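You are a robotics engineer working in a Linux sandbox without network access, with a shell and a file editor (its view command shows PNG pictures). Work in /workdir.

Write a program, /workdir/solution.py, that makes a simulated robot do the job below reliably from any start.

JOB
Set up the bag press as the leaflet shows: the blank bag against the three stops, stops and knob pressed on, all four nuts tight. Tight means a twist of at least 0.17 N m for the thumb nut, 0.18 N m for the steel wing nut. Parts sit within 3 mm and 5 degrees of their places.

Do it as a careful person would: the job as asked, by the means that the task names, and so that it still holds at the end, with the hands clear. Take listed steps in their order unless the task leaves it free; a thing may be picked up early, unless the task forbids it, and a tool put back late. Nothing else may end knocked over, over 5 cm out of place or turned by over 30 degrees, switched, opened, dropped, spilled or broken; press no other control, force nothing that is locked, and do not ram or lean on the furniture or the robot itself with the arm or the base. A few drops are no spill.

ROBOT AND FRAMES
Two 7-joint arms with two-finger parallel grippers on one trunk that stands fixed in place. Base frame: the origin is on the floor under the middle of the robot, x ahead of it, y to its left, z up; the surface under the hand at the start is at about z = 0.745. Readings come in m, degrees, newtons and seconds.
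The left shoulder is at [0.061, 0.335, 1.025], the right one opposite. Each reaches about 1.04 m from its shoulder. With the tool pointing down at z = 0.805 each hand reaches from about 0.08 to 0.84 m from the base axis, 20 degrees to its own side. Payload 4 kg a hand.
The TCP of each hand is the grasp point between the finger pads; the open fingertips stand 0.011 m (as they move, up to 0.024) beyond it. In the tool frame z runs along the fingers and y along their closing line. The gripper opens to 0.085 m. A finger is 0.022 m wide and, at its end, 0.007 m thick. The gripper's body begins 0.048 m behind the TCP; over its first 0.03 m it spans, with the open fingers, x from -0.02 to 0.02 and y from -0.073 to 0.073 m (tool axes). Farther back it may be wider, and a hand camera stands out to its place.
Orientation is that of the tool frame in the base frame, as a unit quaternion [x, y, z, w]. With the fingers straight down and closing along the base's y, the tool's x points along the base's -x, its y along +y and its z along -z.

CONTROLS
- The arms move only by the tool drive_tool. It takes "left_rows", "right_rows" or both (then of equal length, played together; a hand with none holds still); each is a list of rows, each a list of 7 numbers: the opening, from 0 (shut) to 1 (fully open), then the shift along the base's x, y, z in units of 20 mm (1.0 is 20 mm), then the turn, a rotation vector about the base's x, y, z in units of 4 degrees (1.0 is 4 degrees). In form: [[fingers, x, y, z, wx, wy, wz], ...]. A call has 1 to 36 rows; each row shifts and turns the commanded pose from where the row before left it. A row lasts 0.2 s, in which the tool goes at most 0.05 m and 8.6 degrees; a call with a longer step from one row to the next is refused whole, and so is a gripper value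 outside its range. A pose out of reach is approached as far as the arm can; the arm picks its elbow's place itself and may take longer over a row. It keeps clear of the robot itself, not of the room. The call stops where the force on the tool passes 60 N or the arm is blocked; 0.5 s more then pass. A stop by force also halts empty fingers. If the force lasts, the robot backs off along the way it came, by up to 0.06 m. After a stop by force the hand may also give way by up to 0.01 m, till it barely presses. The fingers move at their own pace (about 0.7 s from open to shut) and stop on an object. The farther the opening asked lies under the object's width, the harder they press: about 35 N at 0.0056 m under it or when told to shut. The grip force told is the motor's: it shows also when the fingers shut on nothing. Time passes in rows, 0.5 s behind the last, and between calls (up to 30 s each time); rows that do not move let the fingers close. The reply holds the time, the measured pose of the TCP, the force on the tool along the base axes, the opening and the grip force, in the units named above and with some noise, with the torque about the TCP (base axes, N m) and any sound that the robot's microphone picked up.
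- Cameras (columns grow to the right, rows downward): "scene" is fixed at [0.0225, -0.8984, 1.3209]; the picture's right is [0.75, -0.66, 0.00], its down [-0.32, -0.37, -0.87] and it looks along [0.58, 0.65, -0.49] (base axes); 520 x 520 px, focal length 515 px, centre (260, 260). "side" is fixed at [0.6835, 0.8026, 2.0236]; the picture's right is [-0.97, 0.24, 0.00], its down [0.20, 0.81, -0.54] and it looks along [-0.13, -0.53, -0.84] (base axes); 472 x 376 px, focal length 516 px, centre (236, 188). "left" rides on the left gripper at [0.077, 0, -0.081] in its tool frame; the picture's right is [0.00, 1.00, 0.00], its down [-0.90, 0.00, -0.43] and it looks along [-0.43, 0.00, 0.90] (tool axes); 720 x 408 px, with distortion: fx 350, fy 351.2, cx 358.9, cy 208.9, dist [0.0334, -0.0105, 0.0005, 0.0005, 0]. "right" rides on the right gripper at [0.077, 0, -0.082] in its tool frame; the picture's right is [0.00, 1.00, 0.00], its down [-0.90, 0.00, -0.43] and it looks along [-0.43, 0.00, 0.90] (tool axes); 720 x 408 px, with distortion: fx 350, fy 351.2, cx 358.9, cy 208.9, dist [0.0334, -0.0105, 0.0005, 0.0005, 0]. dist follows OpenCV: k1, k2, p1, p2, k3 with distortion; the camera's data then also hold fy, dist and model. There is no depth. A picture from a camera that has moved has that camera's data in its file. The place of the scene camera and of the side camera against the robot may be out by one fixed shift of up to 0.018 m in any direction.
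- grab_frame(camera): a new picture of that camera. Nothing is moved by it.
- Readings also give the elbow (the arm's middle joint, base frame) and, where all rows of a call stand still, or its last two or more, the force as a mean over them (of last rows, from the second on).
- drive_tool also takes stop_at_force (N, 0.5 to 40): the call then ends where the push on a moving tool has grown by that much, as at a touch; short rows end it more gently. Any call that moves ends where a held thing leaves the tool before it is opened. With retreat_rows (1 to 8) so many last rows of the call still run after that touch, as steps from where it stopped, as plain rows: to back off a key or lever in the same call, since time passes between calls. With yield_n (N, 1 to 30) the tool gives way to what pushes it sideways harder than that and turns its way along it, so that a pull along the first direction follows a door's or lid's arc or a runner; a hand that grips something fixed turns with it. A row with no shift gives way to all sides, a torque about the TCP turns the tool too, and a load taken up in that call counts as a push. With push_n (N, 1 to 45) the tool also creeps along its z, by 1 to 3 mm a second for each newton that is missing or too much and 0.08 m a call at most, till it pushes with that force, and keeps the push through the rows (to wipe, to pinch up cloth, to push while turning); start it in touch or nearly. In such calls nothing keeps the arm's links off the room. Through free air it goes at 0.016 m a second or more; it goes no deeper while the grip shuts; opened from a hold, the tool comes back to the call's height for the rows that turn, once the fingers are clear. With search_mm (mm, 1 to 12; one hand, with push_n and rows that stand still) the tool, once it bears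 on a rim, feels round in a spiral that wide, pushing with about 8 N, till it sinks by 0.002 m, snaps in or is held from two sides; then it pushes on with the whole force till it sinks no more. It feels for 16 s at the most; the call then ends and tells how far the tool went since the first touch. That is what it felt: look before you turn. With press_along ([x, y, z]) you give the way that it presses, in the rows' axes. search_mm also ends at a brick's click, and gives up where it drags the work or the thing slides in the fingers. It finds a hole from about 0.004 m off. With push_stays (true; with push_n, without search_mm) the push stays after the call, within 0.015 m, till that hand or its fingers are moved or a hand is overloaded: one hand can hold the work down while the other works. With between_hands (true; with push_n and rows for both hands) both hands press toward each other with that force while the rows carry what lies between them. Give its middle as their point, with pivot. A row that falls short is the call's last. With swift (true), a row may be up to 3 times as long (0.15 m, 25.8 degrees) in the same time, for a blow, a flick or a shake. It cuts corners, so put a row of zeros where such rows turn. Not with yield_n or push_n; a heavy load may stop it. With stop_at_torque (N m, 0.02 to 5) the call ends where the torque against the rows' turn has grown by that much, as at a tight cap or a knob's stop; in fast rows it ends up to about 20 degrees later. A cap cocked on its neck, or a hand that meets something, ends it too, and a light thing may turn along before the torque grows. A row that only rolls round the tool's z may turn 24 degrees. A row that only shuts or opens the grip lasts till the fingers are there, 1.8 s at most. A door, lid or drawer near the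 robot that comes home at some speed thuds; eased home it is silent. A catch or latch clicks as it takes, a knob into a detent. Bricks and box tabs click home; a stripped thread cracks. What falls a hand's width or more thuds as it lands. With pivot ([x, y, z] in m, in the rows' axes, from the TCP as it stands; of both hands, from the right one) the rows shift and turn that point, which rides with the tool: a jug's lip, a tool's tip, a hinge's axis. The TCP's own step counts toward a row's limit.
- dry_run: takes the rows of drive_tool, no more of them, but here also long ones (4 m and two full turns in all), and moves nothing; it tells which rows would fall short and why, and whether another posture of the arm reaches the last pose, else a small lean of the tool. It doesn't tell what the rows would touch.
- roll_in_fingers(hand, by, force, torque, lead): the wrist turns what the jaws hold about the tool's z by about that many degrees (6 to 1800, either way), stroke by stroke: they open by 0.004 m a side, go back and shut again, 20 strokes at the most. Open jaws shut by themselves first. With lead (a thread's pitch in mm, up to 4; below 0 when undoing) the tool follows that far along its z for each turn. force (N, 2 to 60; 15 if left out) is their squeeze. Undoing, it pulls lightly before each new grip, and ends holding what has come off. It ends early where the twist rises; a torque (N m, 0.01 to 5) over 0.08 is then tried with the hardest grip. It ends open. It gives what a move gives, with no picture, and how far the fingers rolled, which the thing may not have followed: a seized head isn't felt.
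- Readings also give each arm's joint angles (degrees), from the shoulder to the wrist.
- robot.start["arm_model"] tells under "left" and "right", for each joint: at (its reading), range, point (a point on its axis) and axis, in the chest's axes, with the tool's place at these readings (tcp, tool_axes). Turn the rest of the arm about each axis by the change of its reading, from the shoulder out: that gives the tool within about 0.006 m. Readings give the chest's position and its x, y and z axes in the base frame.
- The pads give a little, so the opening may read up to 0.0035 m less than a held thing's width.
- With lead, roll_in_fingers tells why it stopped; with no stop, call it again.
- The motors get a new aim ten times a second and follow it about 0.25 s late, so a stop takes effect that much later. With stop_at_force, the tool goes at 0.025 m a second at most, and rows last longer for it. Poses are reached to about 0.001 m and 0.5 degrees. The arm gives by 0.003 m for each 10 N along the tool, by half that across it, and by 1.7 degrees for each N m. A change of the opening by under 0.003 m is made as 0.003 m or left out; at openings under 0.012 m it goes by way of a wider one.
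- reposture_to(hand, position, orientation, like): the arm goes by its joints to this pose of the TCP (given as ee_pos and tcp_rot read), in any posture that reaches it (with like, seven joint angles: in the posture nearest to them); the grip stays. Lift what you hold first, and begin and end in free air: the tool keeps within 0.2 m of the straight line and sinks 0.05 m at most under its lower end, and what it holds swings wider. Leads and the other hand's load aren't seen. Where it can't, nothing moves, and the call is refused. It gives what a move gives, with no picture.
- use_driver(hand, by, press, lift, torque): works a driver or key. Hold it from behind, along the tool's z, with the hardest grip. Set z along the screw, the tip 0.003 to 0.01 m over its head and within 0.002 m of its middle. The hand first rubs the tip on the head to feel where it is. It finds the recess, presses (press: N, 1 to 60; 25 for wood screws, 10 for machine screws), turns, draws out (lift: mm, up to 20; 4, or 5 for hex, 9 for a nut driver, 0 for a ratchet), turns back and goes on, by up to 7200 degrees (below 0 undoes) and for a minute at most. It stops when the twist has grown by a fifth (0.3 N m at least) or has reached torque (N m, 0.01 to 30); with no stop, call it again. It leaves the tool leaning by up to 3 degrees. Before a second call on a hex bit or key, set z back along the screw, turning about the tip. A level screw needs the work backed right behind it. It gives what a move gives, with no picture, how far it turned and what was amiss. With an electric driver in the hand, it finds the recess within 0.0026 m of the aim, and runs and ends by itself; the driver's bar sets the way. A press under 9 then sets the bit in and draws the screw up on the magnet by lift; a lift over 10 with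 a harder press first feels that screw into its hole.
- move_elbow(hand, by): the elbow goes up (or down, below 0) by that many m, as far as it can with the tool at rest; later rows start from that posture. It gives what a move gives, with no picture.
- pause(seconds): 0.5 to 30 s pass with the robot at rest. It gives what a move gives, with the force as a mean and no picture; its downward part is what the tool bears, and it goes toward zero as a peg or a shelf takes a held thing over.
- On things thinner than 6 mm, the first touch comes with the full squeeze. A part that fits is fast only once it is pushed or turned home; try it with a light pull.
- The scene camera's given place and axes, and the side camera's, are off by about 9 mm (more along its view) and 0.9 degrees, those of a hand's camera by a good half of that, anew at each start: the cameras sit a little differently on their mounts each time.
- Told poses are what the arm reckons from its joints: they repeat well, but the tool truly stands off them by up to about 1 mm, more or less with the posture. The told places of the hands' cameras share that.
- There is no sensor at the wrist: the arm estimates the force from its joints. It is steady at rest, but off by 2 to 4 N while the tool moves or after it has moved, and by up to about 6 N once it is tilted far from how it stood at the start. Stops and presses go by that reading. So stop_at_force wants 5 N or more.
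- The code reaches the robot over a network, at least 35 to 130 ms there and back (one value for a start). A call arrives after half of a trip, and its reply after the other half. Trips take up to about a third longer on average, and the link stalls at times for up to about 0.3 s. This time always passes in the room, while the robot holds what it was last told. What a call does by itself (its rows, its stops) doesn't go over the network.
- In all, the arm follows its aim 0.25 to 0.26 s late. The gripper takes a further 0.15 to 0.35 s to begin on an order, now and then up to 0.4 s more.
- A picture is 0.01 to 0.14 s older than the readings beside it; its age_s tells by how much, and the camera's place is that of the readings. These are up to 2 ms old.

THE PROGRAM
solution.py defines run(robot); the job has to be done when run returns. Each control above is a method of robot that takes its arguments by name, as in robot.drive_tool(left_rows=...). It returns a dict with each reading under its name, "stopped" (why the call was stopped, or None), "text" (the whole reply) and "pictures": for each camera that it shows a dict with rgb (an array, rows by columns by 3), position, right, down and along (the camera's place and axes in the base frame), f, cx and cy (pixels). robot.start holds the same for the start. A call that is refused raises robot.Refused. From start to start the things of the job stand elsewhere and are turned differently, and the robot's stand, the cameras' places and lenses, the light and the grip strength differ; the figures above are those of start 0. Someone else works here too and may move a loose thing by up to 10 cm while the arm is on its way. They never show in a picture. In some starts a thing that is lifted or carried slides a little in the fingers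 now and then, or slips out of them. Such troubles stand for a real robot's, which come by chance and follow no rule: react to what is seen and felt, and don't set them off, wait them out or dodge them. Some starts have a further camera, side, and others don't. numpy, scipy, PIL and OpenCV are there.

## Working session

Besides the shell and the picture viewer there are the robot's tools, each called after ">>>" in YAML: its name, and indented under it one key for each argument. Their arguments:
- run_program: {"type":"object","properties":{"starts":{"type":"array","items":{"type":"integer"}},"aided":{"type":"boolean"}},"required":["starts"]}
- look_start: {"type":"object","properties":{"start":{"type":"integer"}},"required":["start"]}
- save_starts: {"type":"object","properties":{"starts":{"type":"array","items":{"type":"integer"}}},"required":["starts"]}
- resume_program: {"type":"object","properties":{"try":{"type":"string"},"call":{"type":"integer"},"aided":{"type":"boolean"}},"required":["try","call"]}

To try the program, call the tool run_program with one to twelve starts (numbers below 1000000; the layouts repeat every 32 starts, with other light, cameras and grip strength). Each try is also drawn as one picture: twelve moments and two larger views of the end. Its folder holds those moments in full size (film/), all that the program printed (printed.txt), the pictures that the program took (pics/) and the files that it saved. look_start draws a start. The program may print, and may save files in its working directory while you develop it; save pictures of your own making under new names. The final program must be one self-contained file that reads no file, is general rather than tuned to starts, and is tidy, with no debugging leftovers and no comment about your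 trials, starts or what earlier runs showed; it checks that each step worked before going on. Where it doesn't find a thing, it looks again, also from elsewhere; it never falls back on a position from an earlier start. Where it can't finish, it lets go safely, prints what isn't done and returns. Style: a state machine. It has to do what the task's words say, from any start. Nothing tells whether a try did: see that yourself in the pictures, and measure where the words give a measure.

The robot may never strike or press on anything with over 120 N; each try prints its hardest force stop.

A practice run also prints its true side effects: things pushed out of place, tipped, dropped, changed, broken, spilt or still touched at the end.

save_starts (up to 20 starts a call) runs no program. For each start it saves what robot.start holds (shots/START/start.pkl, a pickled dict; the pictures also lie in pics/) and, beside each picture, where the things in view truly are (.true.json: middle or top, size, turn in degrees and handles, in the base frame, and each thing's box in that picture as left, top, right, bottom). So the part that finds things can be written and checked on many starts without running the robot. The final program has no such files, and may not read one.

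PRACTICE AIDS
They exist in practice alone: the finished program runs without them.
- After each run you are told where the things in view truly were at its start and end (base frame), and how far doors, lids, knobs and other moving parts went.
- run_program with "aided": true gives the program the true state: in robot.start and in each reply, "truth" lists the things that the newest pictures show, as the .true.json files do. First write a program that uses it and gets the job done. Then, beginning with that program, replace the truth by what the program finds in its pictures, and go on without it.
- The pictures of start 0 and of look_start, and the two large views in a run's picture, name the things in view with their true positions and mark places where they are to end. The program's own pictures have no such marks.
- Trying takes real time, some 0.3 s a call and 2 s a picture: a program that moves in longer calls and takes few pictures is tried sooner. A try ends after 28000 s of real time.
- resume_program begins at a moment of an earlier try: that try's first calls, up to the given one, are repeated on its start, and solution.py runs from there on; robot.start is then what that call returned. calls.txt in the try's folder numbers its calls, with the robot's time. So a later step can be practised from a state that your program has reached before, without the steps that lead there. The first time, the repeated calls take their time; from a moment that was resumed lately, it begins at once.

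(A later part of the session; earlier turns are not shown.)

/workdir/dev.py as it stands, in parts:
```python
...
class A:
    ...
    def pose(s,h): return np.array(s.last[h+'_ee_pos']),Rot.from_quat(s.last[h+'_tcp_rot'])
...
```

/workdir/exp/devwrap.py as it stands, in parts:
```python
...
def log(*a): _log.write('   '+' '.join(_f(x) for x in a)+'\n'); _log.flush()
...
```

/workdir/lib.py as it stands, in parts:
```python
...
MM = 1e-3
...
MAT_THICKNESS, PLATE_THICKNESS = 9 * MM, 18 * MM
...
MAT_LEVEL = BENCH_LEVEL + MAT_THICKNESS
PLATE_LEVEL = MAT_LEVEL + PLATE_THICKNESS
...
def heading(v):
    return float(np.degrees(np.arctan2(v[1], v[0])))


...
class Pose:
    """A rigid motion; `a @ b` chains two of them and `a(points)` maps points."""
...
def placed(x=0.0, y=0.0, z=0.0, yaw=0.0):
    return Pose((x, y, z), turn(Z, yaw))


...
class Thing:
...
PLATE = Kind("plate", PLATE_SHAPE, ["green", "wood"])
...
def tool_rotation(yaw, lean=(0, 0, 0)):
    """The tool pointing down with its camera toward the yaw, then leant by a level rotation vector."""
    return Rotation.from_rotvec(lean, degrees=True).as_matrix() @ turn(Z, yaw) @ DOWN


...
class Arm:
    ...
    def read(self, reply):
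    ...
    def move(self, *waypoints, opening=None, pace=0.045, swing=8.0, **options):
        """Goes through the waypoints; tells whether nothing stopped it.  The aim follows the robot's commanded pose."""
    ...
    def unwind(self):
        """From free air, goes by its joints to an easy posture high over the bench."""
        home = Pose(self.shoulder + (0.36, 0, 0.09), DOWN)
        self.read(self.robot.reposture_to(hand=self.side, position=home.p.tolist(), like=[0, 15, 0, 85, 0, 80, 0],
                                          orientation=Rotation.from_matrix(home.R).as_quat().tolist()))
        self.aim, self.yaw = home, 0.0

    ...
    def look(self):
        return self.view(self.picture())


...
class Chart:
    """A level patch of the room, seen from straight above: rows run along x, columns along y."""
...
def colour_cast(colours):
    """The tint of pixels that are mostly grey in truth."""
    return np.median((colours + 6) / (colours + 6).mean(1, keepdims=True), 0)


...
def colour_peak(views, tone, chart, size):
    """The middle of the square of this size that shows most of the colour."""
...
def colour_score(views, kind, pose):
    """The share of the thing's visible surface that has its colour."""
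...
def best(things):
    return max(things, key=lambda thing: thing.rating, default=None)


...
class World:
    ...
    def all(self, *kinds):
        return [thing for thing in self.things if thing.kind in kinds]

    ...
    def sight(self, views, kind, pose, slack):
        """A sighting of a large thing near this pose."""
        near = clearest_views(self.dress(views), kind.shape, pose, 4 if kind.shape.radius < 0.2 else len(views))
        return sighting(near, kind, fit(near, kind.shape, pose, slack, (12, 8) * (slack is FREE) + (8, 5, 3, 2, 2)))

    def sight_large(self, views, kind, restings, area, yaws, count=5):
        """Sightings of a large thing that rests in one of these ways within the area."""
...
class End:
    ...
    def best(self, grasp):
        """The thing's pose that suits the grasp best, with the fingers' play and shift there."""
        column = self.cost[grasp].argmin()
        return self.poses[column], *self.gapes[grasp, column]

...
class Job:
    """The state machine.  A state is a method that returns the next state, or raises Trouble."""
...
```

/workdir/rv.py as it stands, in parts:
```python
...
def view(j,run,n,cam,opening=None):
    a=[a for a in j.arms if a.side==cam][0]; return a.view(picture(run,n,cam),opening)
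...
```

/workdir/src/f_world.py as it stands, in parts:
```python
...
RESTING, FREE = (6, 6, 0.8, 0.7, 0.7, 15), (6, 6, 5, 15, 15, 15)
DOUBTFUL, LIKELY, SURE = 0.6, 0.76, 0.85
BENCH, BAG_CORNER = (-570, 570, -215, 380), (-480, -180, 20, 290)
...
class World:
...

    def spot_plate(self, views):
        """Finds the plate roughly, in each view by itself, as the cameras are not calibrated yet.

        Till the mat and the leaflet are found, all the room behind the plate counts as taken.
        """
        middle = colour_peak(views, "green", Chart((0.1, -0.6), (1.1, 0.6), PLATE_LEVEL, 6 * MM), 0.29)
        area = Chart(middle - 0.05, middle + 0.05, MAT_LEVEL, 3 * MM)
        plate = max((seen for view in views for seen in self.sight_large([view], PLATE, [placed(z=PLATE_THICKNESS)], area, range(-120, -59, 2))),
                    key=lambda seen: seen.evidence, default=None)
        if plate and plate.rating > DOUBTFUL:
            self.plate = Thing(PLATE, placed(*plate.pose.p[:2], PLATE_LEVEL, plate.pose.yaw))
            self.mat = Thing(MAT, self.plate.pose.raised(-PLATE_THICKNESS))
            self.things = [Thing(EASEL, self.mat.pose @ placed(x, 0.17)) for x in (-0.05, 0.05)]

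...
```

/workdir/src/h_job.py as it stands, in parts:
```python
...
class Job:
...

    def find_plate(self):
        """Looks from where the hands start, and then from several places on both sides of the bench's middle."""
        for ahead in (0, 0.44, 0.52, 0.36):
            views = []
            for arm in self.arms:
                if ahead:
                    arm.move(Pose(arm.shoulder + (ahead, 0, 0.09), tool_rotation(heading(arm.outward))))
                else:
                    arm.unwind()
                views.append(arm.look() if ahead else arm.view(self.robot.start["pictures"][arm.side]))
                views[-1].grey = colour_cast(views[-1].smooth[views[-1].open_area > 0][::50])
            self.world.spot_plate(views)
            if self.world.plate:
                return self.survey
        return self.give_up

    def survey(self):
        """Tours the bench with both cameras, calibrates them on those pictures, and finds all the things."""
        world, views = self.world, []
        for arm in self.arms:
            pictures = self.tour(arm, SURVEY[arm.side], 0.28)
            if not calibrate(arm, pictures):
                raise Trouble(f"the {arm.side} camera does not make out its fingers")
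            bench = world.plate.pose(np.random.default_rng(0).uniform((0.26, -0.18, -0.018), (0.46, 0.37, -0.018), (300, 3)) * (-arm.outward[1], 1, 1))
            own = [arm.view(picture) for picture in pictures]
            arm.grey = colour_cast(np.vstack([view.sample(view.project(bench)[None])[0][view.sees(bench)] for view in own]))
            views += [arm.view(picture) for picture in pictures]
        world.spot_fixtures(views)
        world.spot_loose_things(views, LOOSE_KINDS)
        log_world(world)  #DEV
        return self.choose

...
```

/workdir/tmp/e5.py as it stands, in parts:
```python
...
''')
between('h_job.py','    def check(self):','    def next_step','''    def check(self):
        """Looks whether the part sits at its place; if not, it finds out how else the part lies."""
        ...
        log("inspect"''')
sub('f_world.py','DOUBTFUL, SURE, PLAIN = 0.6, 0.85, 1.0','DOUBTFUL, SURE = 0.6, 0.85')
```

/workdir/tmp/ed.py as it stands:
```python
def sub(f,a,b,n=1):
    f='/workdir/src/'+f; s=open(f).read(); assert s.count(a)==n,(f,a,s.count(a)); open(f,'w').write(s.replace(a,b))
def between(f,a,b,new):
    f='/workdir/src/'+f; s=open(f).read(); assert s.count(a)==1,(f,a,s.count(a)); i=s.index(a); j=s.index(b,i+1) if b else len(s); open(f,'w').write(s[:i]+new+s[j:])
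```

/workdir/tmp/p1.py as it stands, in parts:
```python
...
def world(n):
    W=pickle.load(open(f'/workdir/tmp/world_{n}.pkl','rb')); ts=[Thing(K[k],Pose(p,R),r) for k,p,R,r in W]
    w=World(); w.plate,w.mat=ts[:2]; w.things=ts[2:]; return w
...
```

```bash
cd /workdir && cat > tmp/q3.py <<'EOF'
from rv import *
import sys,time
class Rb: pass
CEN={}
for c,ls in {(.445,-.08):(4,27,30),(.495,-.13):(21,),(.495,-.03):(8,31),(.495,.02):(19,),(.495,.07):(20,),(.545,-.13):(22,24),(.545,-.08):(5,13),(.545,-.03):(1,3,6,9,12,29),(.545,.02):(7,10,26),(.595,-.08):(2,18),(.595,-.03):(0,28),(.595,.02):(17,25)}.items():
    for l in ls: CEN[l]=c
seen=set()
base=pickle.load(open('/workdir/shots/0/start.pkl','rb'))
def load(f):
    p=json.load(open(f+'.json')); p['rgb']=cv2.imread(f+'.png')[:,:,::-1].copy(); return p
for d in sorted(glob.glob('/workdir/runs/*_start*'))[::-1]:
    n=int(d.split('start')[-1])
    fs=[f'{d}/pics/{x}' for x in('000_left','000_right','003_left','006_right')]
    if n in seen or not all(os.path.exists(f+'.png') for f in fs): continue
    seen.add(n)
    r=Rb(); r.start=base; j=Job(r)
    views=[j.arms[i%2].view(load(f)) for i,f in enumerate(fs)]
    for v in views: v.grey=colour_cast(v.smooth[v.open_area>0][::50])
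    middle=colour_peak(views,'green',Chart((0.1,-0.6),(1.1,0.6),PLATE_LEVEL,6*MM),0.29)
    b=best(j.world.sight_large(views,PLATE,[placed(z=PLATE_THICKNESS)],Chart(middle-0.05,middle+0.05,MAT_LEVEL,3*MM),range(-120,-59,2)))
    c=CEN.get(n%32) or (.645,round((b.pose.p[1]+.03)/.05)*.05-.03)
    own=[j.world.sight([v],PLATE,b.pose,(8,8,8,.7,.7,3)) for v in views]
    print(n,np.round((middle[:2]-c)/MM),np.round((b.pose.p[:2]-c)/MM),f'y{b.pose.yaw+90:.1f} r{b.rating:.2f} c{colour_score(views,PLATE,b.pose):.2f}',[round(float(o.rating),2) for o in own],flush=True)
EOF
./py tmp/q3.py > tmp/o.txt; cat tmp/o.txt
```

```text
329 [11.  0.] [ 1. -2.] y-0.5 r0.69 c0.77 [0.92, 0.86, 0.6, 0.76]
328 [13.  0.] [ 4. -1.] y-0.5 r0.65 c0.75 [0.62, 1.11, 0.89, 0.87]
327 [ 5. -2.] [ 8. -1.] y0.1 r0.70 c0.65 [0.63, 0.82, 1.18, 0.79]
326 [-1.  0.] [ 7. -1.] y0.5 r0.67 c0.64 [0.61, 0.81, 0.85, 0.98]
325 [ 5. -4.] [-0. -1.] y-0.3 r0.70 c0.77 [0.96, 1.05, 1.23, 1.02]
322 [9. 2.] [9. 8.] y0.1 r0.57 c0.59 [0.62, 0.63, 0.42, 1.04]
321 [5. 6.] [6. 2.] y-0.0 r0.77 c0.74 [0.78, 0.87, 1.24, 1.23]
9 [5. 0.] [ 4. -1.] y0.0 r0.74 c0.70 [0.66, 0.85, 1.0, 1.1]
5 [ 5. -4.] [ 2. -1.] y-0.0 r0.89 c0.88 [0.8, 1.05, 1.23, 1.23]
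21 [ 7. -2.] [ 6. -4.] y0.5 r0.85 c0.84 [1.04, 1.04, 1.21, 1.15]
19 [ 1. -2.] [ 1. -2.] y-0.2 r0.75 c0.77 [0.65, 1.03, 1.06, 1.18]
319 [7. 6.] [13. -4.] y0.2 r0.74 c0.77 [1.11, 0.99, 0.96, 0.74]
303 [1. 0.] [-4.  3.] y-0.3 r0.76 c0.71 [0.94, 1.02, 1.14, 0.63]
302 [7. 2.] [13.  1.] y0.2 r0.62 c0.63 [0.65, 0.82, 0.61, 0.28]
299 [13. -4.] [ 5. -8.] y-0.4 r0.75 c0.75 [1.11, 0.78, 0.0, 0.52]
298 [11.  4.] [3. 0.] y0.1 r0.88 c0.85 [1.05, 1.1, 1.2, 0.85]
292 [15.  2.] [0. 3.] y-0.1 r0.96 c0.89 [0.84, 1.18, 1.26, 1.09]
291 [11.  6.] [1. 1.] y0.0 r0.71 c0.78 [0.75, 0.98, 0.89, 0.96]
288 [ 9. 12.] [-0. -1.] y0.8 r0.76 c0.84 [0.92, 1.18, 1.13, 1.21]
287 [7. 6.] [4. 3.] y0.1 r0.76 c0.81 [0.61, 1.07, 1.18, 0.98]
286 [ 9. -4.] [-9. -5.] y0.1 r0.66 c0.73 [1.05, 0.75, 0.71, 1.25]
285 [5. 0.] [4. 1.] y0.1 r0.88 c0.77 [0.83, 1.15, 1.21, 0.85]
279 [13.  4.] [ 0. -0.] y0.0 r0.84 c0.86 [0.92, 1.15, 0.0, 1.08]
277 [7. 4.] [ 2. -1.] y-0.7 r0.76 c0.76 [0.67, 1.16, 1.24, 1.21]
276 [ 7. -4.] [ 0. -7.] y0.6 r0.62 c0.71 [0.61, 1.05, 0.78, 1.27]
284 [9. 0.] [ 2. -0.] y-0.2 r0.81 c0.87 [0.94, 1.01, 1.09, 1.02]
283 [ 3. -4.] [ 1. -3.] y0.1 r0.66 c0.72 [0.61, 1.19, 0.79, 0.98]
282 [ 5. -8.] [4. 4.] y-0.3 r0.77 c0.85 [0.96, 0.92, 1.2, 1.2]
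281 [9. 4.] [0. 1.] y-0.1 r0.83 c0.85 [0.88, 0.89, 1.15, 1.04]
280 [5. 4.] [2. 1.] y-0.2 r0.75 c0.83 [0.91, 0.97, 1.06, 1.22]
278 [11.  4.] [-9.  5.] y0.3 r0.77 c0.85 [0.84, 0.83, 0.8, 1.19]
275 [13.  4.] [3. 5.] y-0.1 r0.77 c0.86 [1.03, 1.05, 1.18, 1.02]
273 [-3. -2.] [-3. -3.] y-0.1 r0.75 c0.82 [0.77, 0.82, 1.11, 1.09]
270 [13.  2.] [ 1. -4.] y0.2 r0.66 c0.55 [0.77, 0.0, 0.54, 0.96]
268 [-1.  6.] [ 1. -2.] y-0.5 r0.67 c0.76 [0.88, 1.03, 1.02, 1.2]
266 [ 5. -2.] [2. 2.] y0.3 r0.77 c0.80 [1.03, 0.95, 0.98, 0.69]
261 [5. 2.] [-1.  3.] y0.1 r0.71 c0.75 [0.88, 0.96, 1.23, 0.79]
260 [15.  2.] [-5. -0.] y0.2 r0.78 c0.87 [0.79, 0.99, 1.09, 1.16]
257 [11.  0.] [2. 3.] y0.1 r0.76 c0.80 [0.99, 1.03, 1.25, 1.22]
242 [ 3. -4.] [ -0. -10.] y-0.3 r0.74 c0.79 [1.04, 0.79, 0.89, 0.94]
240 [7. 4.] [-0.  1.] y-0.4 r0.89 c0.80 [1.08, 0.9, 1.03, 0.69]
237 [23.  2.] [3. 2.] y0.7 r0.77 c0.85 [0.93, 0.6, 1.23, 1.08]
233 [5. 6.] [-2.  1.] y-0.2 r0.72 c0.76 [0.9, 0.91, 0.61, 1.24]
232 [7. 0.] [-6. -1.] y-1.5 r0.73 c0.85 [0.85, 0.82, 1.21, 0.83]
231 [17.  4.] [2. 4.] y-0.1 r0.63 c0.71 [0.81, 0.94, 0.73, 1.01]
230 [-1.  6.] [-4.  3.] y0.0 r0.78 c0.75 [0.88, 1.06, 0.46, 0.71]
215 [ 7. 10.] [ 3. -5.] y-1.6 r0.67 c0.68 [0.86, 0.84, 0.0, 0.59]
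207 [7. 6.] [-3.  5.] y1.3 r0.76 c0.67 [1.12, 0.92, 0.66, 0.67]
203 [7. 2.] [1. 4.] y-0.3 r0.72 c0.74 [1.09, 0.76, 0.0, 0.61]
197 [11.  2.] [ 5. -1.] y0.1 r0.73 c0.72 [1.06, 0.8, 0.74, 0.74]
196 [9. 2.] [-1.  1.] y-0.8 r0.80 c0.86 [1.05, 1.17, 1.28, 1.24]
195 [ 5. -6.] [ 3. -6.] y-0.0 r0.77 c0.73 [0.75, 1.13, 0.79, 0.99]
191 [ 7. -6.] [ 6. -1.] y-0.7 r0.76 c0.79 [0.67, 0.91, 0.88, 1.2]
183 [1. 4.] [3. 4.] y-0.1 r0.70 c0.76 [0.9, 0.97, 0.0, 0.5]
181 [ 7. 10.] [-2.  4.] y0.0 r0.77 c0.81 [0.71, 1.19, 1.15, 1.01]
175 [13. -6.] [ 2. -1.] y0.0 r0.79 c0.74 [1.1, 0.88, 1.12, 0.66]
174 [19. -4.] [-1. -4.] y0.0 r0.80 c0.82 [1.1, 0.9, 1.06, 1.13]
171 [-5. -4.] [ 1. -6.] y-0.2 r0.84 c0.81 [1.05, 0.9, 0.0, 1.0]
167 [17.  4.] [3. 5.] y-0.4 r0.67 c0.70 [0.64, 1.18, 0.63, 0.81]
165 [5. 2.] [7. 2.] y-0.1 r0.78 c0.65 [0.95, 0.86, 0.77, 1.26]
164 [ 9. -4.] [ 5. -1.] y0.2 r0.81 c0.79 [0.82, 1.07, 1.01, 1.04]
163 [11.  0.] [-2. -2.] y-0.3 r0.89 c0.82 [1.0, 1.15, 1.27, 0.81]
162 [9. 8.] [1. 5.] y0.1 r0.81 c0.80 [1.08, 1.07, 0.78, 0.63]
160 [9. 6.] [1. 1.] y0.7 r0.78 c0.70 [0.78, 1.16, 1.01, 0.77]
180 [ 7. -4.] [ 7. -1.] y0.7 r0.84 c0.72 [0.84, 1.18, 1.19, 1.23]
161 [5. 0.] [ 9. -1.] y-0.5 r0.80 c0.74 [0.83, 0.75, 1.26, 1.26]
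142 [19. -4.] [-7. -3.] y-0.2 r0.67 c0.74 [0.74, 0.87, 0.68, 0.72]
132 [ 3. -4.] [-8. -4.] y-0.4 r0.81 c0.75 [1.2, 0.99, 0.74, 1.26]
151 [-5.  4.] [-6.  8.] y0.6 r0.62 c0.68 [0.68, 0.93, 0.0, 0.6]
149 [7. 4.] [ 2. -2.] y-0.3 r0.84 c0.84 [1.01, 1.2, 0.75, 1.2]
133 [ 5. -4.] [ 1. -1.] y0.0 r0.85 c0.81 [0.84, 1.03, 1.18, 1.24]
130 [9. 8.] [-0.  1.] y0.3 r0.88 c0.85 [1.02, 1.18, 1.05, 1.03]
129 [5. 0.] [-0. -1.] y0.1 r0.97 c0.87 [0.92, 1.08, 1.24, 1.26]
128 [3. 6.] [-1.  0.] y0.2 r0.88 c0.75 [0.86, 1.12, 0.75, 1.09]
96 [-3.  0.] [10. -6.] y0.3 r0.70 c0.64 [0.7, 0.65, 0.83, 0.95]
113 [3. 4.] [-1.  1.] y0.0 r0.75 c0.82 [1.05, 0.91, 0.69, 0.85]
108 [11.  0.] [ 1. -4.] y0.0 r0.74 c0.82 [0.92, 1.24, 1.04, 1.23]
106 [5. 4.] [-3. -2.] y-0.1 r0.67 c0.75 [0.71, 1.02, 0.71, 1.23]
101 [11.  2.] [2. 6.] y0.3 r0.75 c0.81 [0.96, 0.89, 0.87, 1.01]
100 [15. -4.] [-0. -2.] y-0.1 r0.92 c0.87 [1.05, 1.21, 1.31, 1.22]
94 [ 9. -4.] [-3. -3.] y-0.3 r0.81 c0.83 [0.88, 1.14, 1.23, 0.94]
85 [7. 4.] [-2.  0.] y0.0 r0.77 c0.80 [1.06, 0.77, 1.17, 1.14]
74 [ 5. -2.] [ 2. -3.] y-0.2 r0.69 c0.74 [0.87, 0.84, 1.23, 0.81]
95 [7. 0.] [3. 1.] y-0.2 r0.65 c0.63 [0.67, 1.03, 0.89, 0.93]
87 [1. 4.] [ 6. -1.] y0.6 r0.61 c0.57 [0.8, 0.74, 0.0, 1.02]
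79 [ 7. 12.] [-6.  7.] y0.3 r0.67 c0.66 [0.53, 0.9, 1.08, 0.54]
68 [9. 2.] [ 4. -2.] y-0.1 r0.89 c0.85 [1.03, 0.91, 1.1, 1.25]
64 [3. 6.] [-3. 10.] y-0.5 r0.69 c0.78 [0.87, 0.53, 0.93, 0.77]
```

```bash
cd /workdir && cat > tmp/e1.py <<'EOF'
from ed import *
between('f_world.py','    def spot_plate(self, views):','            self.plate = Thing(PLATE, placed(*plate.pose.p[:2]','''    def spot_plate(self, views):
        """Finds the plate roughly, by cameras that are not calibrated yet; for now, all the room behind it counts as taken."""
        middle = colour_peak(views, "green", Chart((0.1, -0.6), (1.1, 0.6), PLATE_LEVEL, 6 * MM), 0.29)
        plate = best(self.sight_large(views, PLATE, [placed(z=PLATE_THICKNESS)],
                                      Chart(middle - 0.05, middle + 0.05, MAT_LEVEL, 3 * MM), range(-120, -59, 2)))
        if plate and plate.rating > FAINT:
''')
sub('f_world.py','DOUBTFUL, LIKELY, SURE = 0.6, 0.76, 0.85','FAINT, DOUBTFUL, LIKELY, SURE = 0.4, 0.6, 0.76, 0.85')
between('h_job.py','    def find_plate(self):','    def survey(self):','''    def find_plate(self):
        """Looks from where the hands start and from their easy postures, and then from both sides of the bench's middle."""
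        views = [arm.view(self.robot.start["pictures"][arm.side]) for arm in self.arms]
        for ahead in (0, 0.44, 0.52):
            for arm in self.arms:
                arm.move(Pose(arm.shoulder + (ahead, 0, 0.09), tool_rotation(heading(arm.outward)))) if ahead else arm.unwind()
                views.append(arm.look())
            for view in views:
                view.grey = colour_cast(view.smooth[view.open_area > 0][::50])
            self.world.spot_plate(views)
            if self.world.plate:
                return self.survey
        return self.give_up

''')
EOF
cd tmp && python3 e1.py && cd .. && python3 build.py dev && for s in 321 326 327 328 329 325; do echo == $s; grep -n -B7 -A3 "TROUBLE" runs/042_start$s/log.txt | cut -c1-210 | grep -v "^--" | head -60; done
```

```text
== 321
165-   transfer left final 4.3 w 16.0 pick [0.642 0.281 0.785] -90.0 [0.042 -16.5 0] put [0.651 -0.03 0.805] -90.0 [0 -0 0]
166-grasp hinge bar #214 t403 v37 left
167-   pregrasp [-0.453 0.078 0.001] [0 0.001 -0.052] (274.7 387.3) 0.704
168-   gripped 0.018 0.016 [-0.667 0.404 2.8]
169-carry hinge bar #220 t416 v38 left
170-   held ([-0.042 0.022 -0.001] [-0.001 0.008 0.003]) ([-1.514 0.002 -1.63] [-0.004 -0.819 0.018]) (0.631 0.798)
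171-   base [1.523 -1.266 0] 0.375
172:   TROUBLE the plate is not where it was seen
173-recover hinge bar #222 t420 v40 left
174-set_down hinge bar #223 t423 v40 left
175-   set down [-0.215 -0.161 -0.916] None
== 326
69-grasp stop #96 t217 v2 left
70-   move_elbow 0.018
71-   pregrasp [-0.925 1.322 -0] [0 -0 0.008] (60.5 78.8) 0.739
72-   gripped 0.018 0.018 [-0.8 -0.2 -0.442]
73-carry stop #103 t229 v3 left
74-   STOPPED stopped in row 19 (left hand): the held thing left the tool
75-   go failed True stopped in row 19 (left hand): the held thing left the tool [0.009 0.022 -0.012]
76:   TROUBLE it slipped out of the fingers
77-recover stop #104 t233 v3 left
78-choose stop #104 t233 v3 left
79-inspect stop #104 t233 v3 left
80-   inspect stop False
81:   TROUBLE it is not where it was seen
82-recover stop #108 t237 v4 left
83-choose stop #108 t237 v4 left
84-track_plate stop #108 t237 v4 left
405-seat hinge bar #513 t1040 v52 left
406-   seat [-0.244 -0.833 17.2] [0.541 0.086 0.017] [1.6 0.7 0.6] stopped in row 8 (left hand): the force on the too
407-   seat [-5.6 -2.9 11.8] [-1.405 -1.281 2.9] [2.0 1.7 -1] stopped in row 2 (left hand): it sank and bears ag
408-   seat [-10.3 -1.833 5.9] [-1.894 -1.054 4.9] [2.6 -2.2 -1.8] stopped in row 2 (left hand): it sank and bears ag
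409-fasten hinge bar #520 t1068 v52 left
410-check hinge bar #520 t1068 v52 left
411-   in place [-2.6 -2.1 -0.21] [-1.307 0.339 -0.521] 0.202 0.825
412:   TROUBLE it does not sit at its place
413-recover hinge bar #524 t1071 v53 left
414-choose hinge bar #524 t1071 v53 left
415-track_plate hinge bar #524 t1071 v53 left
== 327
92-grasp rest #114 t220 v17 right
93-   pregrasp [0.044 0.157 -0.001] [-0.001 -0.001 -0.164] (127.8 174.2) 0.721
94-   gripped 0.032 0.032 [-0.4 -0.182 0.497]
95-carry rest #120 t230 v18 right
96-   move_elbow 0.051
97-   held ([0.516 0.008 0.001] [0.001 -0.016 -0]) ([-0.402 0.014 1.116] [0.002 -0.527 0.001]) (0.676 0.701)
98-   base [0.605 -0.281 0] 0.368
99:   TROUBLE the plate is not where it was seen
100-recover rest #123 t238 v20 right
101-set_down rest #124 t240 v20 right
102-   set down [-0.968 -0.303 -0.206] None
212-seat hinge bar #270 t489 v50 left
213-   seat [-0.584 0.306 13.2] [-0.369 0.078 -0.161] [1.3 -0.7 -0.9] stopped in row 10 (left hand): the force on the to
214-   seat [-5.8 5.2 7.3] [0.036 -0.44 -2.9] [2.2 0 -2.6] stopped in row 2 (left hand): it sank and bears ag
215-   seat [-11.4 5.3 1.535] [0.519 -0.382 -5.4] [2.1 0 -1.6] stopped in row 2 (left hand): it sank and bears ag
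216-fasten hinge bar #277 t513 v50 left
217-check hinge bar #277 t513 v50 left
218-   in place [-0.605 -1.775 -0.871] [0.869 -0.1 0.732] 0.217 0.644
219:   TROUBLE it does not sit at its place
220-recover hinge bar #281 t516 v51 left
221-choose hinge bar #281 t516 v51 left
222-track_plate hinge bar #281 t516 v51 left
== 328
62-   transfer right final 0.376 w 18.0 pick [0.333 -0.306 0.783] -9.3 [0.811 4.9 -0] put [0.429 0.095 0.801] 30.0 [-2.5 4.3 0]
63-grasp stop #81 t171 v7 right
64-   pregrasp [0.196 -0.132 0] [0 -0 0.015] (55.4 78.8) 0.678
65-   gripped 0.018 0.018 [-0.139 0.336 -0.663]
66-carry stop #87 t179 v8 right
67-   STOPPED stopped in row 15 (right hand): the held thing left the tool
68-   go failed True stopped in row 15 (right hand): the held thing left the tool [0.002 0.019 -0.012]
69:   TROUBLE it slipped out of the fingers
70-recover stop #88 t183 v8 right
71-choose stop #88 t183 v8 right
72-inspect stop #88 t183 v8 right
220-   transfer left final 4.6 w 16.0 pick [0.594 0.281 0.786] -90.6 [4.9 -16.3 0] put [0.6 -0.03 0.805] -90.0 [5.0 0.003 -0]
221-grasp hinge bar #282 t540 v48 left
222-   pregrasp [0.053 -0.67 0.001] [-0.001 0.001 -0.121] (258.7 404.9) 0.634
223-   gripped 0.016 0.016 [-0.552 3.0 5.4]
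224-carry hinge bar #288 t553 v49 left
225-   STOPPED stopped in row 4 (left hand): the held thing left the tool
226-   go failed True stopped in row 4 (left hand): the held thing left the tool [-0.04 -0.31 -0.022]
227:   TROUBLE it slipped out of the fingers
228-recover hinge bar #289 t555 v49 left
229-choose hinge bar #289 t555 v49 left
230-inspect hinge bar #289 t555 v49 left
392-   base [-0.347 -0.613 0.001] 0.742
393-grasp screen #624 t1246 v85 left
394-   pregrasp [-0.551 0.26 -0.001] [0 -0.001 -0.064] (202.3 264.5) 0.756
395-   gripped 0.02 0.02 [0.684 -0.097 -0.036]
396-carry screen #630 t1257 v86 left
397-   STOPPED stopped in row 8 (left hand): the held thing left the tool
398-   go failed True stopped in row 8 (left hand): the held thing left the tool [0.005 -0.319 -0.027]
399:   TROUBLE it slipped out of the fingers
400-recover screen #631 t1260 v86 left
401-choose screen #631 t1260 v86 left
402-inspect screen #631 t1260 v86 left
== 329
141-   transfer right final 0.214 w 24.0 pick [0.584 -0.324 0.782] -110.7 [0 0 -0] put [0.674 -0.149 0.8] -0.04 [0 -0 0]
142-grasp hinge block #180 t326 v32 right
143-   pregrasp [-0.149 0.058 -0] [0 -0.001 0.149] (198.4 233.1) 0.84
144-   gripped 0.024 0.024 [-0.565 -0.434 -0.435]
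145-carry hinge block #186 t336 v33 right
146-   STOPPED stopped in row 9 (right hand): the held thing left the tool
147-   go failed True stopped in row 9 (right hand): the held thing left the tool [0.016 0.072 0.012]
148:   TROUBLE it slipped out of the fingers
149-recover hinge block #187 t338 v33 right
150-choose hinge block #187 t338 v33 right
151-inspect hinge block #187 t338 v33 right
374-   move_elbow 0.022
375-   inspect wing nut ([-2.8 0.595 0.003] [0.442 -0.387 0.761] -135.2 90.0 1.014)
376-plan wing nut #622 t1164 v88 left
377-   transfer left STAGE 7.6 w 38.1 pick [0.429 -0.374 0.778] 134.8 [-14.2 -14.1 0] put [0.451 -0.368 0.778] -105.2 [-52.1 14.2 0]
378-grasp wing nut #622 t1164 v88 left
379-   pregrasp [-0.348 0.26 -0] [-0 -0 0.049] (102.0 167.6) 0.598
380-   gripped 0.03 0.038 [2.6 1.187 3.6]
381:   TROUBLE the fingers did not shut on it
382-recover wing nut #627 t1173 v89 left
383-   MISS [-0.4 0.9 -4.8] [0.549 0.382 -0.088] [1.8 -0.9 -0.1] 
384-choose wing nut #629 t1175 v89 left
403-   gripped 0.038 0.038 [0.001 -0.274 1.648]
404-carry wing nut #656 t1225 v93 right
405-   move_elbow 0.076
406-   held ([0.355 -0.009 0] [-0 -0.003 0]) ([-0.117 -0.006 0.569] [-0 -1.801 0.001]) (0.476 0.504)
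407-set_down wing nut #659 t1231 v94 right
408-   STOPPED stopped in row 1 (right hand): the held thing left the tool
409-   go failed True stopped in row 1 (right hand): the held thing left the tool [0 -0 0]
410:   TROUBLE it slipped out of the fingers
411-recover wing nut #660 t1232 v94 right
412-choose wing nut #662 t1234 v94 right
413-track_plate wing nut #662 t1234 v94 right
== 325
```

```bash
cd /workdir && for s in 321 325 326 327 328 329; do echo == $s; grep -E "^   (bag|nudged|go failed|MISS|REFUSED|STOPPED)|recheck" runs/042_start$s/log.txt | cut -c1-170; done
```

```text
== 321
   bag [0.746 3.0 -0.023] -0.32 1.177
   nudged [-8.3 0.006 0] [0.045 -0.224 0.1] 0.086 [1.2 -1.3 1.2]
   go failed False None [-0.05 -0.137 0.148]
   bag [1.09 0.592 -0.025] 0.67 1.2
   nudged [-4.9 0.004 0] [0.718 0.377 0.7] -0.91 [1.9 0.1 1.7]
   bag [1.127 0.427 -0.023] 0.665 1.204
   nudged [-4.7 0.002 0] [0.246 0.3 1] -0.912 [3.1 -0.9 3.0]
   bag [1.037 0.479 -0.026] 0.699 1.192
   nudged [-4.7 0.006 0] [0.21 -0.18 1] -1.11 [1.3 -1.4 1.5]
   bag [1.307 0.04 -0.026] 0.493 1.206
   nudged [0.003 5.8 0] [-0.652 0.47 0.1] -1.202 [0.5 -0.3 0.4]
   bag [-1.791 0.169 -0.024] 0.428 1.2
   STOPPED stopped in row 1 (right hand): the held thing left the tool
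   STOPPED stopped in row 1 (right hand): the held thing left the tool
   MISS [-2.1 1.097 0.077] [0.154 0.17 1.296] [-3.8 -0.2 0.4] 
   STOPPED stopped in row 1 (right hand): the held thing left the tool
recheck_bag  #882 t1736 v112 right
   bag [-0.508 0.22 -0.025] 0.401 1.262
   nudged [-5.4 0.006 0] [0.288 0.257 0.3] -0.104 [-0.3 0.9 1]
   bag [-0.845 -0.185 -0.013] 0.272 1.238
== 325
   MISS [-2.5 -1.83 -1.298] [-0.249 0.34 0.333] [1.1 -3.3 -1.1] 
   MISS [-2.0 -1.934 -1.71] [-0.604 0.416 0.126] [-0.1 -3.3 -0.6] 
   MISS [-3.0 0.28 -0.3] [0.458 0 0.344] [-0.6 -2.2 0] 
   MISS [1.2 -2.2 2.6] [-0.195 -0.166 0.069] [-0.2 -0.3 -0.1] 
   MISS [1.486 -1.354 -3.0] [-0.006 0.894 0.486] [-0.3 -1.8 0.4] 
   MISS [0.949 -1.879 -4.0] [1.022 -0.18 0.551] [0.4 -3.7 -0.8] 
   bag [2.5 2.6 -0.021] 0.102 1.316
   MISS [0.339 0.198 3.4] [0.079 0.095 0.141] [-3.3 1.3 3.7] 
   nudged [-7.3 0.01 -0] [1.054 0.088 0.2] 1.209 [0.5 0.4 -0.4]
   go failed False None [-0.084 0.1 0.148]
   bag [2.5 0.488 0.008] -0.595 1.31
   nudged [0.012 7.0 -0] [0.348 0.356 -0.1] -2.8 [-0.1 1.2 0.2]
   bag [-0.83 0.539 0] -0.544 1.312
   nudged [-6.3 0.009 -0] [0.508 0.058 0.1] 0.664 [2.1 0.3 1.8]
   go failed False None [-0.083 -0.139 0.148]
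   bag [-0.735 -0.538 -0.002] 0.008 1.305
   STOPPED stopped in row 1 (right hand): the held thing left the tool
   STOPPED stopped in row 1 (right hand): the held thing left the tool
   STOPPED stopped in row 1 (right hand): the held thing left the tool
   STOPPED stopped in row 1 (right hand): the held thing left the tool
   STOPPED stopped in row 1 (right hand): the held thing left the tool
recheck_bag  #893 t1720 v110 right
   bag [-0.715 -0.509 0.026] 0.075 1.265
== 326
   STOPPED stopped in row 19 (left hand): the held thing left the tool
   go failed True stopped in row 19 (left hand): the held thing left the tool [0.009 0.022 -0.012]
   MISS [-2.5 -1.092 1.604] [0.321 -0.488 0.018] [1.3 -1.1 -1.6] 
   MISS [1.133 0.128 5.3] [0.059 -0.507 -0.051] [4.0 -0.8 8.4] 
   bag [2.2 0.794 -0.006] 0.022 1.31
   nudged [0.026 6.7 0] [0.079 -0.331 -0.4] -2.1 [1.8 -1.5 0.8]
   bag [-0.295 0.719 -0.002] 0.058 1.312
   nudged [-5.3 0.022 -0] [0.575 0.115 0.2] 0.479 [3.4 -0.4 2.8]
   go failed False None [-0.045 0.101 0.148]
   bag [-0.334 -0.208 -0.011] -0.228 1.304
   STOPPED stopped in row 1 (right hand): the held thing left the tool
   STOPPED stopped in row 1 (right hand): the held thing left the tool
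recheck_bag  #1153 t2300 v122 right
   bag [-0.326 -0.267 0.021] -0.187 1.255
== 327
   bag [1.772 0.75 -0.051] 0.074 1.297
   nudged [0.029 6.3 0] [-0.528 -1.266 0.5] -2.3 [0.9 -2.0 -0.8]
   bag [-1.118 0.814 -0.045] 0.037 1.285
   nudged [-5.4 0.021 -0] [-0.065 0.148 0.3] 0.408 [1 1.6 1.9]
   go failed False None [-0.045 0.101 0.148]
   bag [-1.053 -0.186 -0.05] -0.266 1.271
   MISS [0.013 0.141 6.3] [-0.324 -0.261 -0.251] [-2.3 -1.8 6.2] 
recheck_bag  #925 t1738 v122 right
   bag [-1.095 -0.205 -0.025] -0.253 1.238
   nudged [-4.9 0.006 -0] [1.141 -0.039 0] 0.793 [0.2 -0.2 1.6]
   bag [-1.114 -0.661 -0.023] 0.023 1.213
== 328
   STOPPED stopped in row 15 (right hand): the held thing left the tool
   go failed True stopped in row 15 (right hand): the held thing left the tool [0.002 0.019 -0.012]
   STOPPED stopped in row 4 (left hand): the held thing left the tool
   go failed True stopped in row 4 (left hand): the held thing left the tool [-0.04 -0.31 -0.022]
   bag [2.3 0.637 -0.002] 0.14 1.218
   nudged [0.005 6.8 -0] [-0.523 -1.14 1.4] -2.1 [-1.5 -4.1 -0.5]
   bag [-0.858 0.473 -0.021] 0.229 1.257
   nudged [-4.9 0.003 0] [-0.246 0.332 0.6] -0.01 [0.8 -1.8 0.6]
   bag [-0.827 0.282 -0.002] 0.234 1.277
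   nudged [-4.7 0.002 0] [0.044 -0.052 -0.1] 0.171 [-1 -0.5 -0.2]
   bag [-0.821 0.102 -0.022] 0.241 1.302
   STOPPED stopped in row 8 (left hand): the held thing left the tool
   go failed True stopped in row 8 (left hand): the held thing left the tool [0.005 -0.319 -0.027]
recheck_bag jaw #665 t1317 v92 left
   bag [-0.882 0.019 -0.004] 0.254 1.23
   nudged [-5.0 0.001 0] [-0.497 0.227 0.2] 0.876 [0.2 0.3 0.4]
   go failed False None [-0.046 0.1 0.147]
   bag [-0.889 -0.623 -0.006] 0.031 1.246
   STOPPED stopped in row 1 (right hand): the held thing left the tool
recheck_bag  #1016 t2005 v133 right
   bag [-0.747 -0.542 0.016] 0.022 1.221
== 329
   STOPPED stopped in row 9 (right hand): the held thing left the tool
   go failed True stopped in row 9 (right hand): the held thing left the tool [0.016 0.072 0.012]
   MISS [0.099 0.307 6.6] [0.332 -0.099 0.184] [-0.8 0.5 6.0] 
   bag [4.4 1.847 -0.05] 0.027 1.241
   nudged [-0.01 8.9 0] [-0.006 -0.908 1.1] -1.876 [-1.4 -2.9 0.9]
   bag [-1.299 1.868 -0.044] -0.054 1.234
   nudged [-6.5 -0.01 -0] [1.822 0.773 0.6] -0.098 [3.5 -1.8 2.5]
   go failed False None [-0.047 -0.14 0.148]
   bag [-1.012 0.327 -0.055] 0.448 1.259
   nudged [-4.7 -0.007 -0] [0.465 -0.067 1.3] -0.783 [2.9 -3.4 3.4]
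   bag [-1.215 -0.445 -0.049] 0.144 1.24
   MISS [-0.4 0.9 -4.8] [0.549 0.382 -0.088] [1.8 -0.9 -0.1] 
   MISS [0.3 2.1 -4.3] [-0.458 -0.573 0] [-0.1 -3.1 1.9] 
   STOPPED stopped in row 1 (right hand): the held thing left the tool
   go failed True stopped in row 1 (right hand): the held thing left the tool [0 -0 0]
   STOPPED stopped in row 1 (right hand): the held thing left the tool
   STOPPED stopped in row 1 (right hand): the held thing left the tool
   MISS [-0.719 -2.5 -4.0] [0.242 0.567 -0.009] [-1.1 -1.6 0.8] 
   MISS [-1.061 -2.7 -4.0] [0.243 0.405 -0.162] [-0.3 -2.4 -0.2] 
recheck_bag  #953 t1842 v124 right
   bag [-0.467 -0.434 0.012] 0.084 1.186
```

```bash
cd /workdir && cat > tmp/seats.py <<'EOF'
import re,sys,glob,collections
rows=collections.defaultdict(list)
for d in sorted(sum((glob.glob(f'/workdir/runs/{r}_start*') for r in sys.argv[2:]),[])):
    try: L=open(d+'/log.txt').read().split('\n')
    except: continue
    for i,l in enumerate(L):
        m=re.match(r'seat (.*?) #',l)
        if not m: continue
        seq=[];k=i+1
        while k<len(L) and L[k].startswith('   '):
            s=re.match(r'   seat \[(.*?)\] \[(.*?)\]',L[k])
            if s: seq.append('(%s|%.0f)'%(' '.join('%.1f'%float(x) for x in s[1].split()),float(s[2].split()[2])))
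            if 'TROUBLE' in L[k]: seq.append('!'+L[k][11:30])
            k+=1
        nxt=''
        for q in L[k:k+8]:
            if q.startswith('choose'): break
            if 'TROUBLE' in q: nxt='-> '+q[11:40]
        rows[m[1]].append((len(seq),d.split('/')[-1],' '.join(seq),nxt))
for kind,r in rows.items():
    print(kind,len(r),collections.Counter(x[0] for x in r))
    if kind in sys.argv[1].split(','):
        for x in r:
            if x[0]>1 or x[3]: print('   ',*x[1:])
EOF
python3 tmp/seats.py "hinge bar,screen,squeegee" 034 035 036 037 038 039 040 042
```

```text
hinge bar 47 Counter({3: 21, 2: 12, 1: 10, 5: 3, 6: 1})
    035_start230 (0.3 0.2 6.8|0) (3.1 -0.9 -2.9|-0) 
    035_start231 (-0.0 -0.7 10.8|-0) (-3.3 -3.3 5.0|1) (0.3 0.1 -0.6|-0) 
    035_start232 (-0.9 0.5 13.5|-0) (-4.0 -2.9 7.5|1) (-1.3 -2.6 1.0|0) 
    035_start233 (0.5 -0.1 14.3|0) (-2.4 4.2 8.2|-2) (2.0 4.2 2.1|0) (0.5 4.4 1.8|-0) (2.2 4.2 0.5|0) 
    035_start237 (0.1 0.9 8.3|0) (0.8 0.7 3.6|0) (-1.7 1.9 3.5|-0) (0.7 4.9 2.3|-2) (-0.2 5.9 2.1|-2) !it does not go down 
    035_start237 (-0.4 -0.2 8.2|0) (-1.6 -1.9 -0.3|-0) 
    035_start240 (-0.4 -0.2 11.8|-0) (-5.6 7.0 5.3|-3) !it does not go down 
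    035_start242 (-0.2 0.8 3.0|-0) (-0.2 2.4 -1.4|-1) 
    037_start257 (0.2 -0.2 14.2|0) (-2.9 2.6 7.9|-1) (-1.2 2.4 2.0|0) (0.9 1.2 1.9|0) (-1.1 2.2 0.7|0) 
    037_start261 (0.4 0.4 2.7|-0) (-0.7 0.7 -3.4|0) 
    037_start266 (-1.0 -0.0 10.2|0) (0.2 -3.0 2.5|-0) (1.3 -3.3 -1.4|-0) 
    037_start268 (-1.2 -0.5 4.1|-0) (-2.0 -0.3 -0.5|-0) 
    037_start270 (0.7 0.8 10.4|0) (0.5 0.7 5.3|1) (1.4 1.1 -0.3|0) 
    037_start273 (-0.1 0.2 12.6|-0) (0.7 -3.3 6.3|-0) (-0.8 -3.7 1.0|0) 
    038_start275 (0.2 -0.5 9.9|-0) (-1.0 2.0 4.5|-1) (0.4 1.1 -1.6|0) 
    038_start280 (0.1 -0.2 12.1|0) (-2.0 -1.8 6.7|1) (1.6 -2.4 1.4|-0) 
    038_start282 (0.2 -0.3 16.9|0) (-0.0 -0.7 2.0|-0) (-0.4 2.6 2.5|1) 
    038_start283 (-0.4 0.7 4.4|0) (0.3 3.1 -1.3|2) 
    039_start276 (0.8 0.0 8.1|0) (-0.6 2.1 7.2|-0) (-0.5 4.7 7.0|-0) (1.0 5.4 6.6|-1) (0.8 4.6 4.8|-2) 
    039_start277 (-0.3 -0.2 10.5|0) (2.2 -1.1 4.8|-1) (-0.0 -0.0 -1.2|-0) 
    039_start279 (0.7 -0.0 13.5|0) (-0.1 2.7 2.3|0) (-0.6 2.9 0.9|-0) 
    039_start285 (-0.2 -0.2 15.3|0) (-9.4 2.8 5.2|-4) !it does not go down 
    039_start285 (-0.3 0.1 8.3|-0) (-1.2 0.5 -0.7|-0) 
    039_start286 (0.1 0.4 13.0|-0) (-1.0 2.7 6.6|-0) (-0.6 1.8 1.2|-0) 
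    040_start291 (1.0 0.0 6.8|-0) (-1.1 0.3 -2.4|-0) 
    040_start292 (-0.0 0.6 8.0|-0) (-2.2 -1.1 4.1|0) (-0.9 2.4 -1.9|2) 
    040_start298 (0.2 -0.2 14.6|0) (-5.8 4.4 4.6|-2) (-0.9 4.4 -1.3|0) 
    040_start302 (0.6 -0.6 5.3|0) (1.7 -1.2 0.9|0) 
    040_start303 (-1.0 -0.2 11.4|-0) (-0.9 2.8 4.8|0) (1.4 2.6 -0.2|0) 
    042_start321 (0.7 0.1 12.9|-0) (3.0 2.7 2.8|0) (0.6 2.1 -2.4|-0) 
    042_start325 (0.4 -0.4 7.9|0) (0.4 -2.9 -3.3|-0) 
    042_start326 (-0.2 -0.8 17.2|0) (-5.6 -2.9 11.8|3) (-10.3 -1.8 5.9|5) -> it does not sit at its place
    042_start326 (0.2 -0.4 10.8|0) (0.9 -1.8 -0.6|0) 
    042_start327 (-0.6 0.3 13.2|-0) (-5.8 5.2 7.3|-3) (-11.4 5.3 1.5|-5) -> it does not sit at its place
    042_start327 (0.5 -0.0 9.3|-0) (-2.3 -0.8 3.3|-0) (-1.7 -0.3 -2.7|0) 
    042_start328 (-0.8 0.1 11.5|-0) (1.0 -0.6 5.5|0) (-0.4 -1.8 0.1|0) 
    042_start329 (0.4 -0.7 1.7|0) (1.3 0.6 -1.3|1) 
stop 122 Counter({1: 76, 2: 46})
rest 81 Counter({1: 62, 2: 17, 6: 1, 3: 1})
hinge block 82 Counter({2: 50, 1: 32})
keeper 79 Counter({2: 54, 1: 16, 3: 8, 6: 1})
thumb nut 78 Counter({2: 41, 1: 37})
screen 39 Counter({1: 35, 2: 4})
    035_start231 (0.1 -0.3 3.8|-0) (1.0 -1.1 -1.9|-0) 
    035_start232 (0.1 0.2 -0.9|0) -> it does not sit at its place
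    035_start233 (0.0 -0.7 0.2|0) -> it does not sit at its place
    035_start237 (-2.1 0.1 5.4|0) (-1.9 1.8 -0.7|0) 
    035_start242 (-0.5 -1.0 6.5|0) (-2.2 -1.0 -1.6|-0) 
    038_start282 (-1.1 -0.5 3.3|0) (-2.6 -3.3 -0.1|-0) 
    038_start284 !it meets something  -> it slipped out of the fingers
jaw 78 Counter({1: 35, 2: 34, 6: 8, 3: 1})
wing nut 66 Counter({2: 38, 1: 28})
knob 33 Counter({1: 19, 2: 14})
squeegee 37 Counter({1: 16, 2: 14, 3: 6, 6: 1})
    035_start233 (0.1 -0.5 1.5|-0) (-4.3 -2.7 0.2|0) 
    035_start237 (0.4 -0.1 16.9|0) (-0.6 -2.3 0.5|-0) 
    037_start261 (-0.3 -0.4 1.6|0) (-1.9 -2.2 0.5|0) 
    038_start280 (0.8 -1.4 14.7|-0) (-0.0 -1.3 0.3|1) 
    038_start281 (-0.2 0.2 1.7|-0) (-2.2 -1.9 1.9|0) (-2.6 0.3 0.8|-1) 
    038_start283 (0.5 0.9 14.4|0) (-0.4 0.2 -2.6|-0) 
    038_start284 (0.8 0.2 15.0|0) (1.1 -5.8 5.5|-0) (-0.3 -2.2 -3.3|-0) 
    039_start285 (-0.2 -0.2 17.5|0) (-0.6 -0.1 2.0|0) (0.3 -2.6 2.4|0) 
    039_start286 (0.4 0.9 1.8|0) (0.5 1.3 -0.0|1) 
    039_start288 (0.6 -0.8 18.8|-0) (1.2 -3.7 2.5|0) (-1.1 -3.1 2.3|1) 
    040_start291 (0.5 -0.0 12.5|0) (0.6 -3.6 -0.8|0) -> it does not sit at its place
    040_start291 (0.1 -0.8 13.5|-0) (-0.6 0.7 9.4|-0) (-0.2 2.7 8.9|1) (0.7 1.4 10.0|1) (-0.3 -1.0 7.0|-1) !it does not go down 
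    040_start292 (1.4 -0.1 15.7|-0) (0.9 -1.2 -0.1|-0) 
    040_start298 (0.3 0.2 12.3|-0) (0.6 -0.8 -3.5|-0) 
    040_start299 (0.3 0.5 1.9|-0) (1.6 0.4 1.8|-1) (1.2 0.7 0.2|-2) 
    040_start302 (0.2 0.3 1.6|0) (2.5 -0.5 0.7|-0) 
    040_start319 (-0.5 -0.2 16.0|0) (0.3 -3.6 -1.2|0) 
    042_start321 (-0.7 -0.2 2.1|-0) (-1.5 -2.4 -0.0|-1) 
    042_start327 (0.4 -0.4 13.3|-0) (0.6 -6.1 5.5|0) (-1.4 -0.3 -3.0|-0) 
    042_start328 (0.4 -0.2 14.5|-0) (0.3 -1.4 -1.5|0) 
    042_start329 (-0.3 -0.3 2.1|-0) (0.0 1.4 0.1|0) 
```

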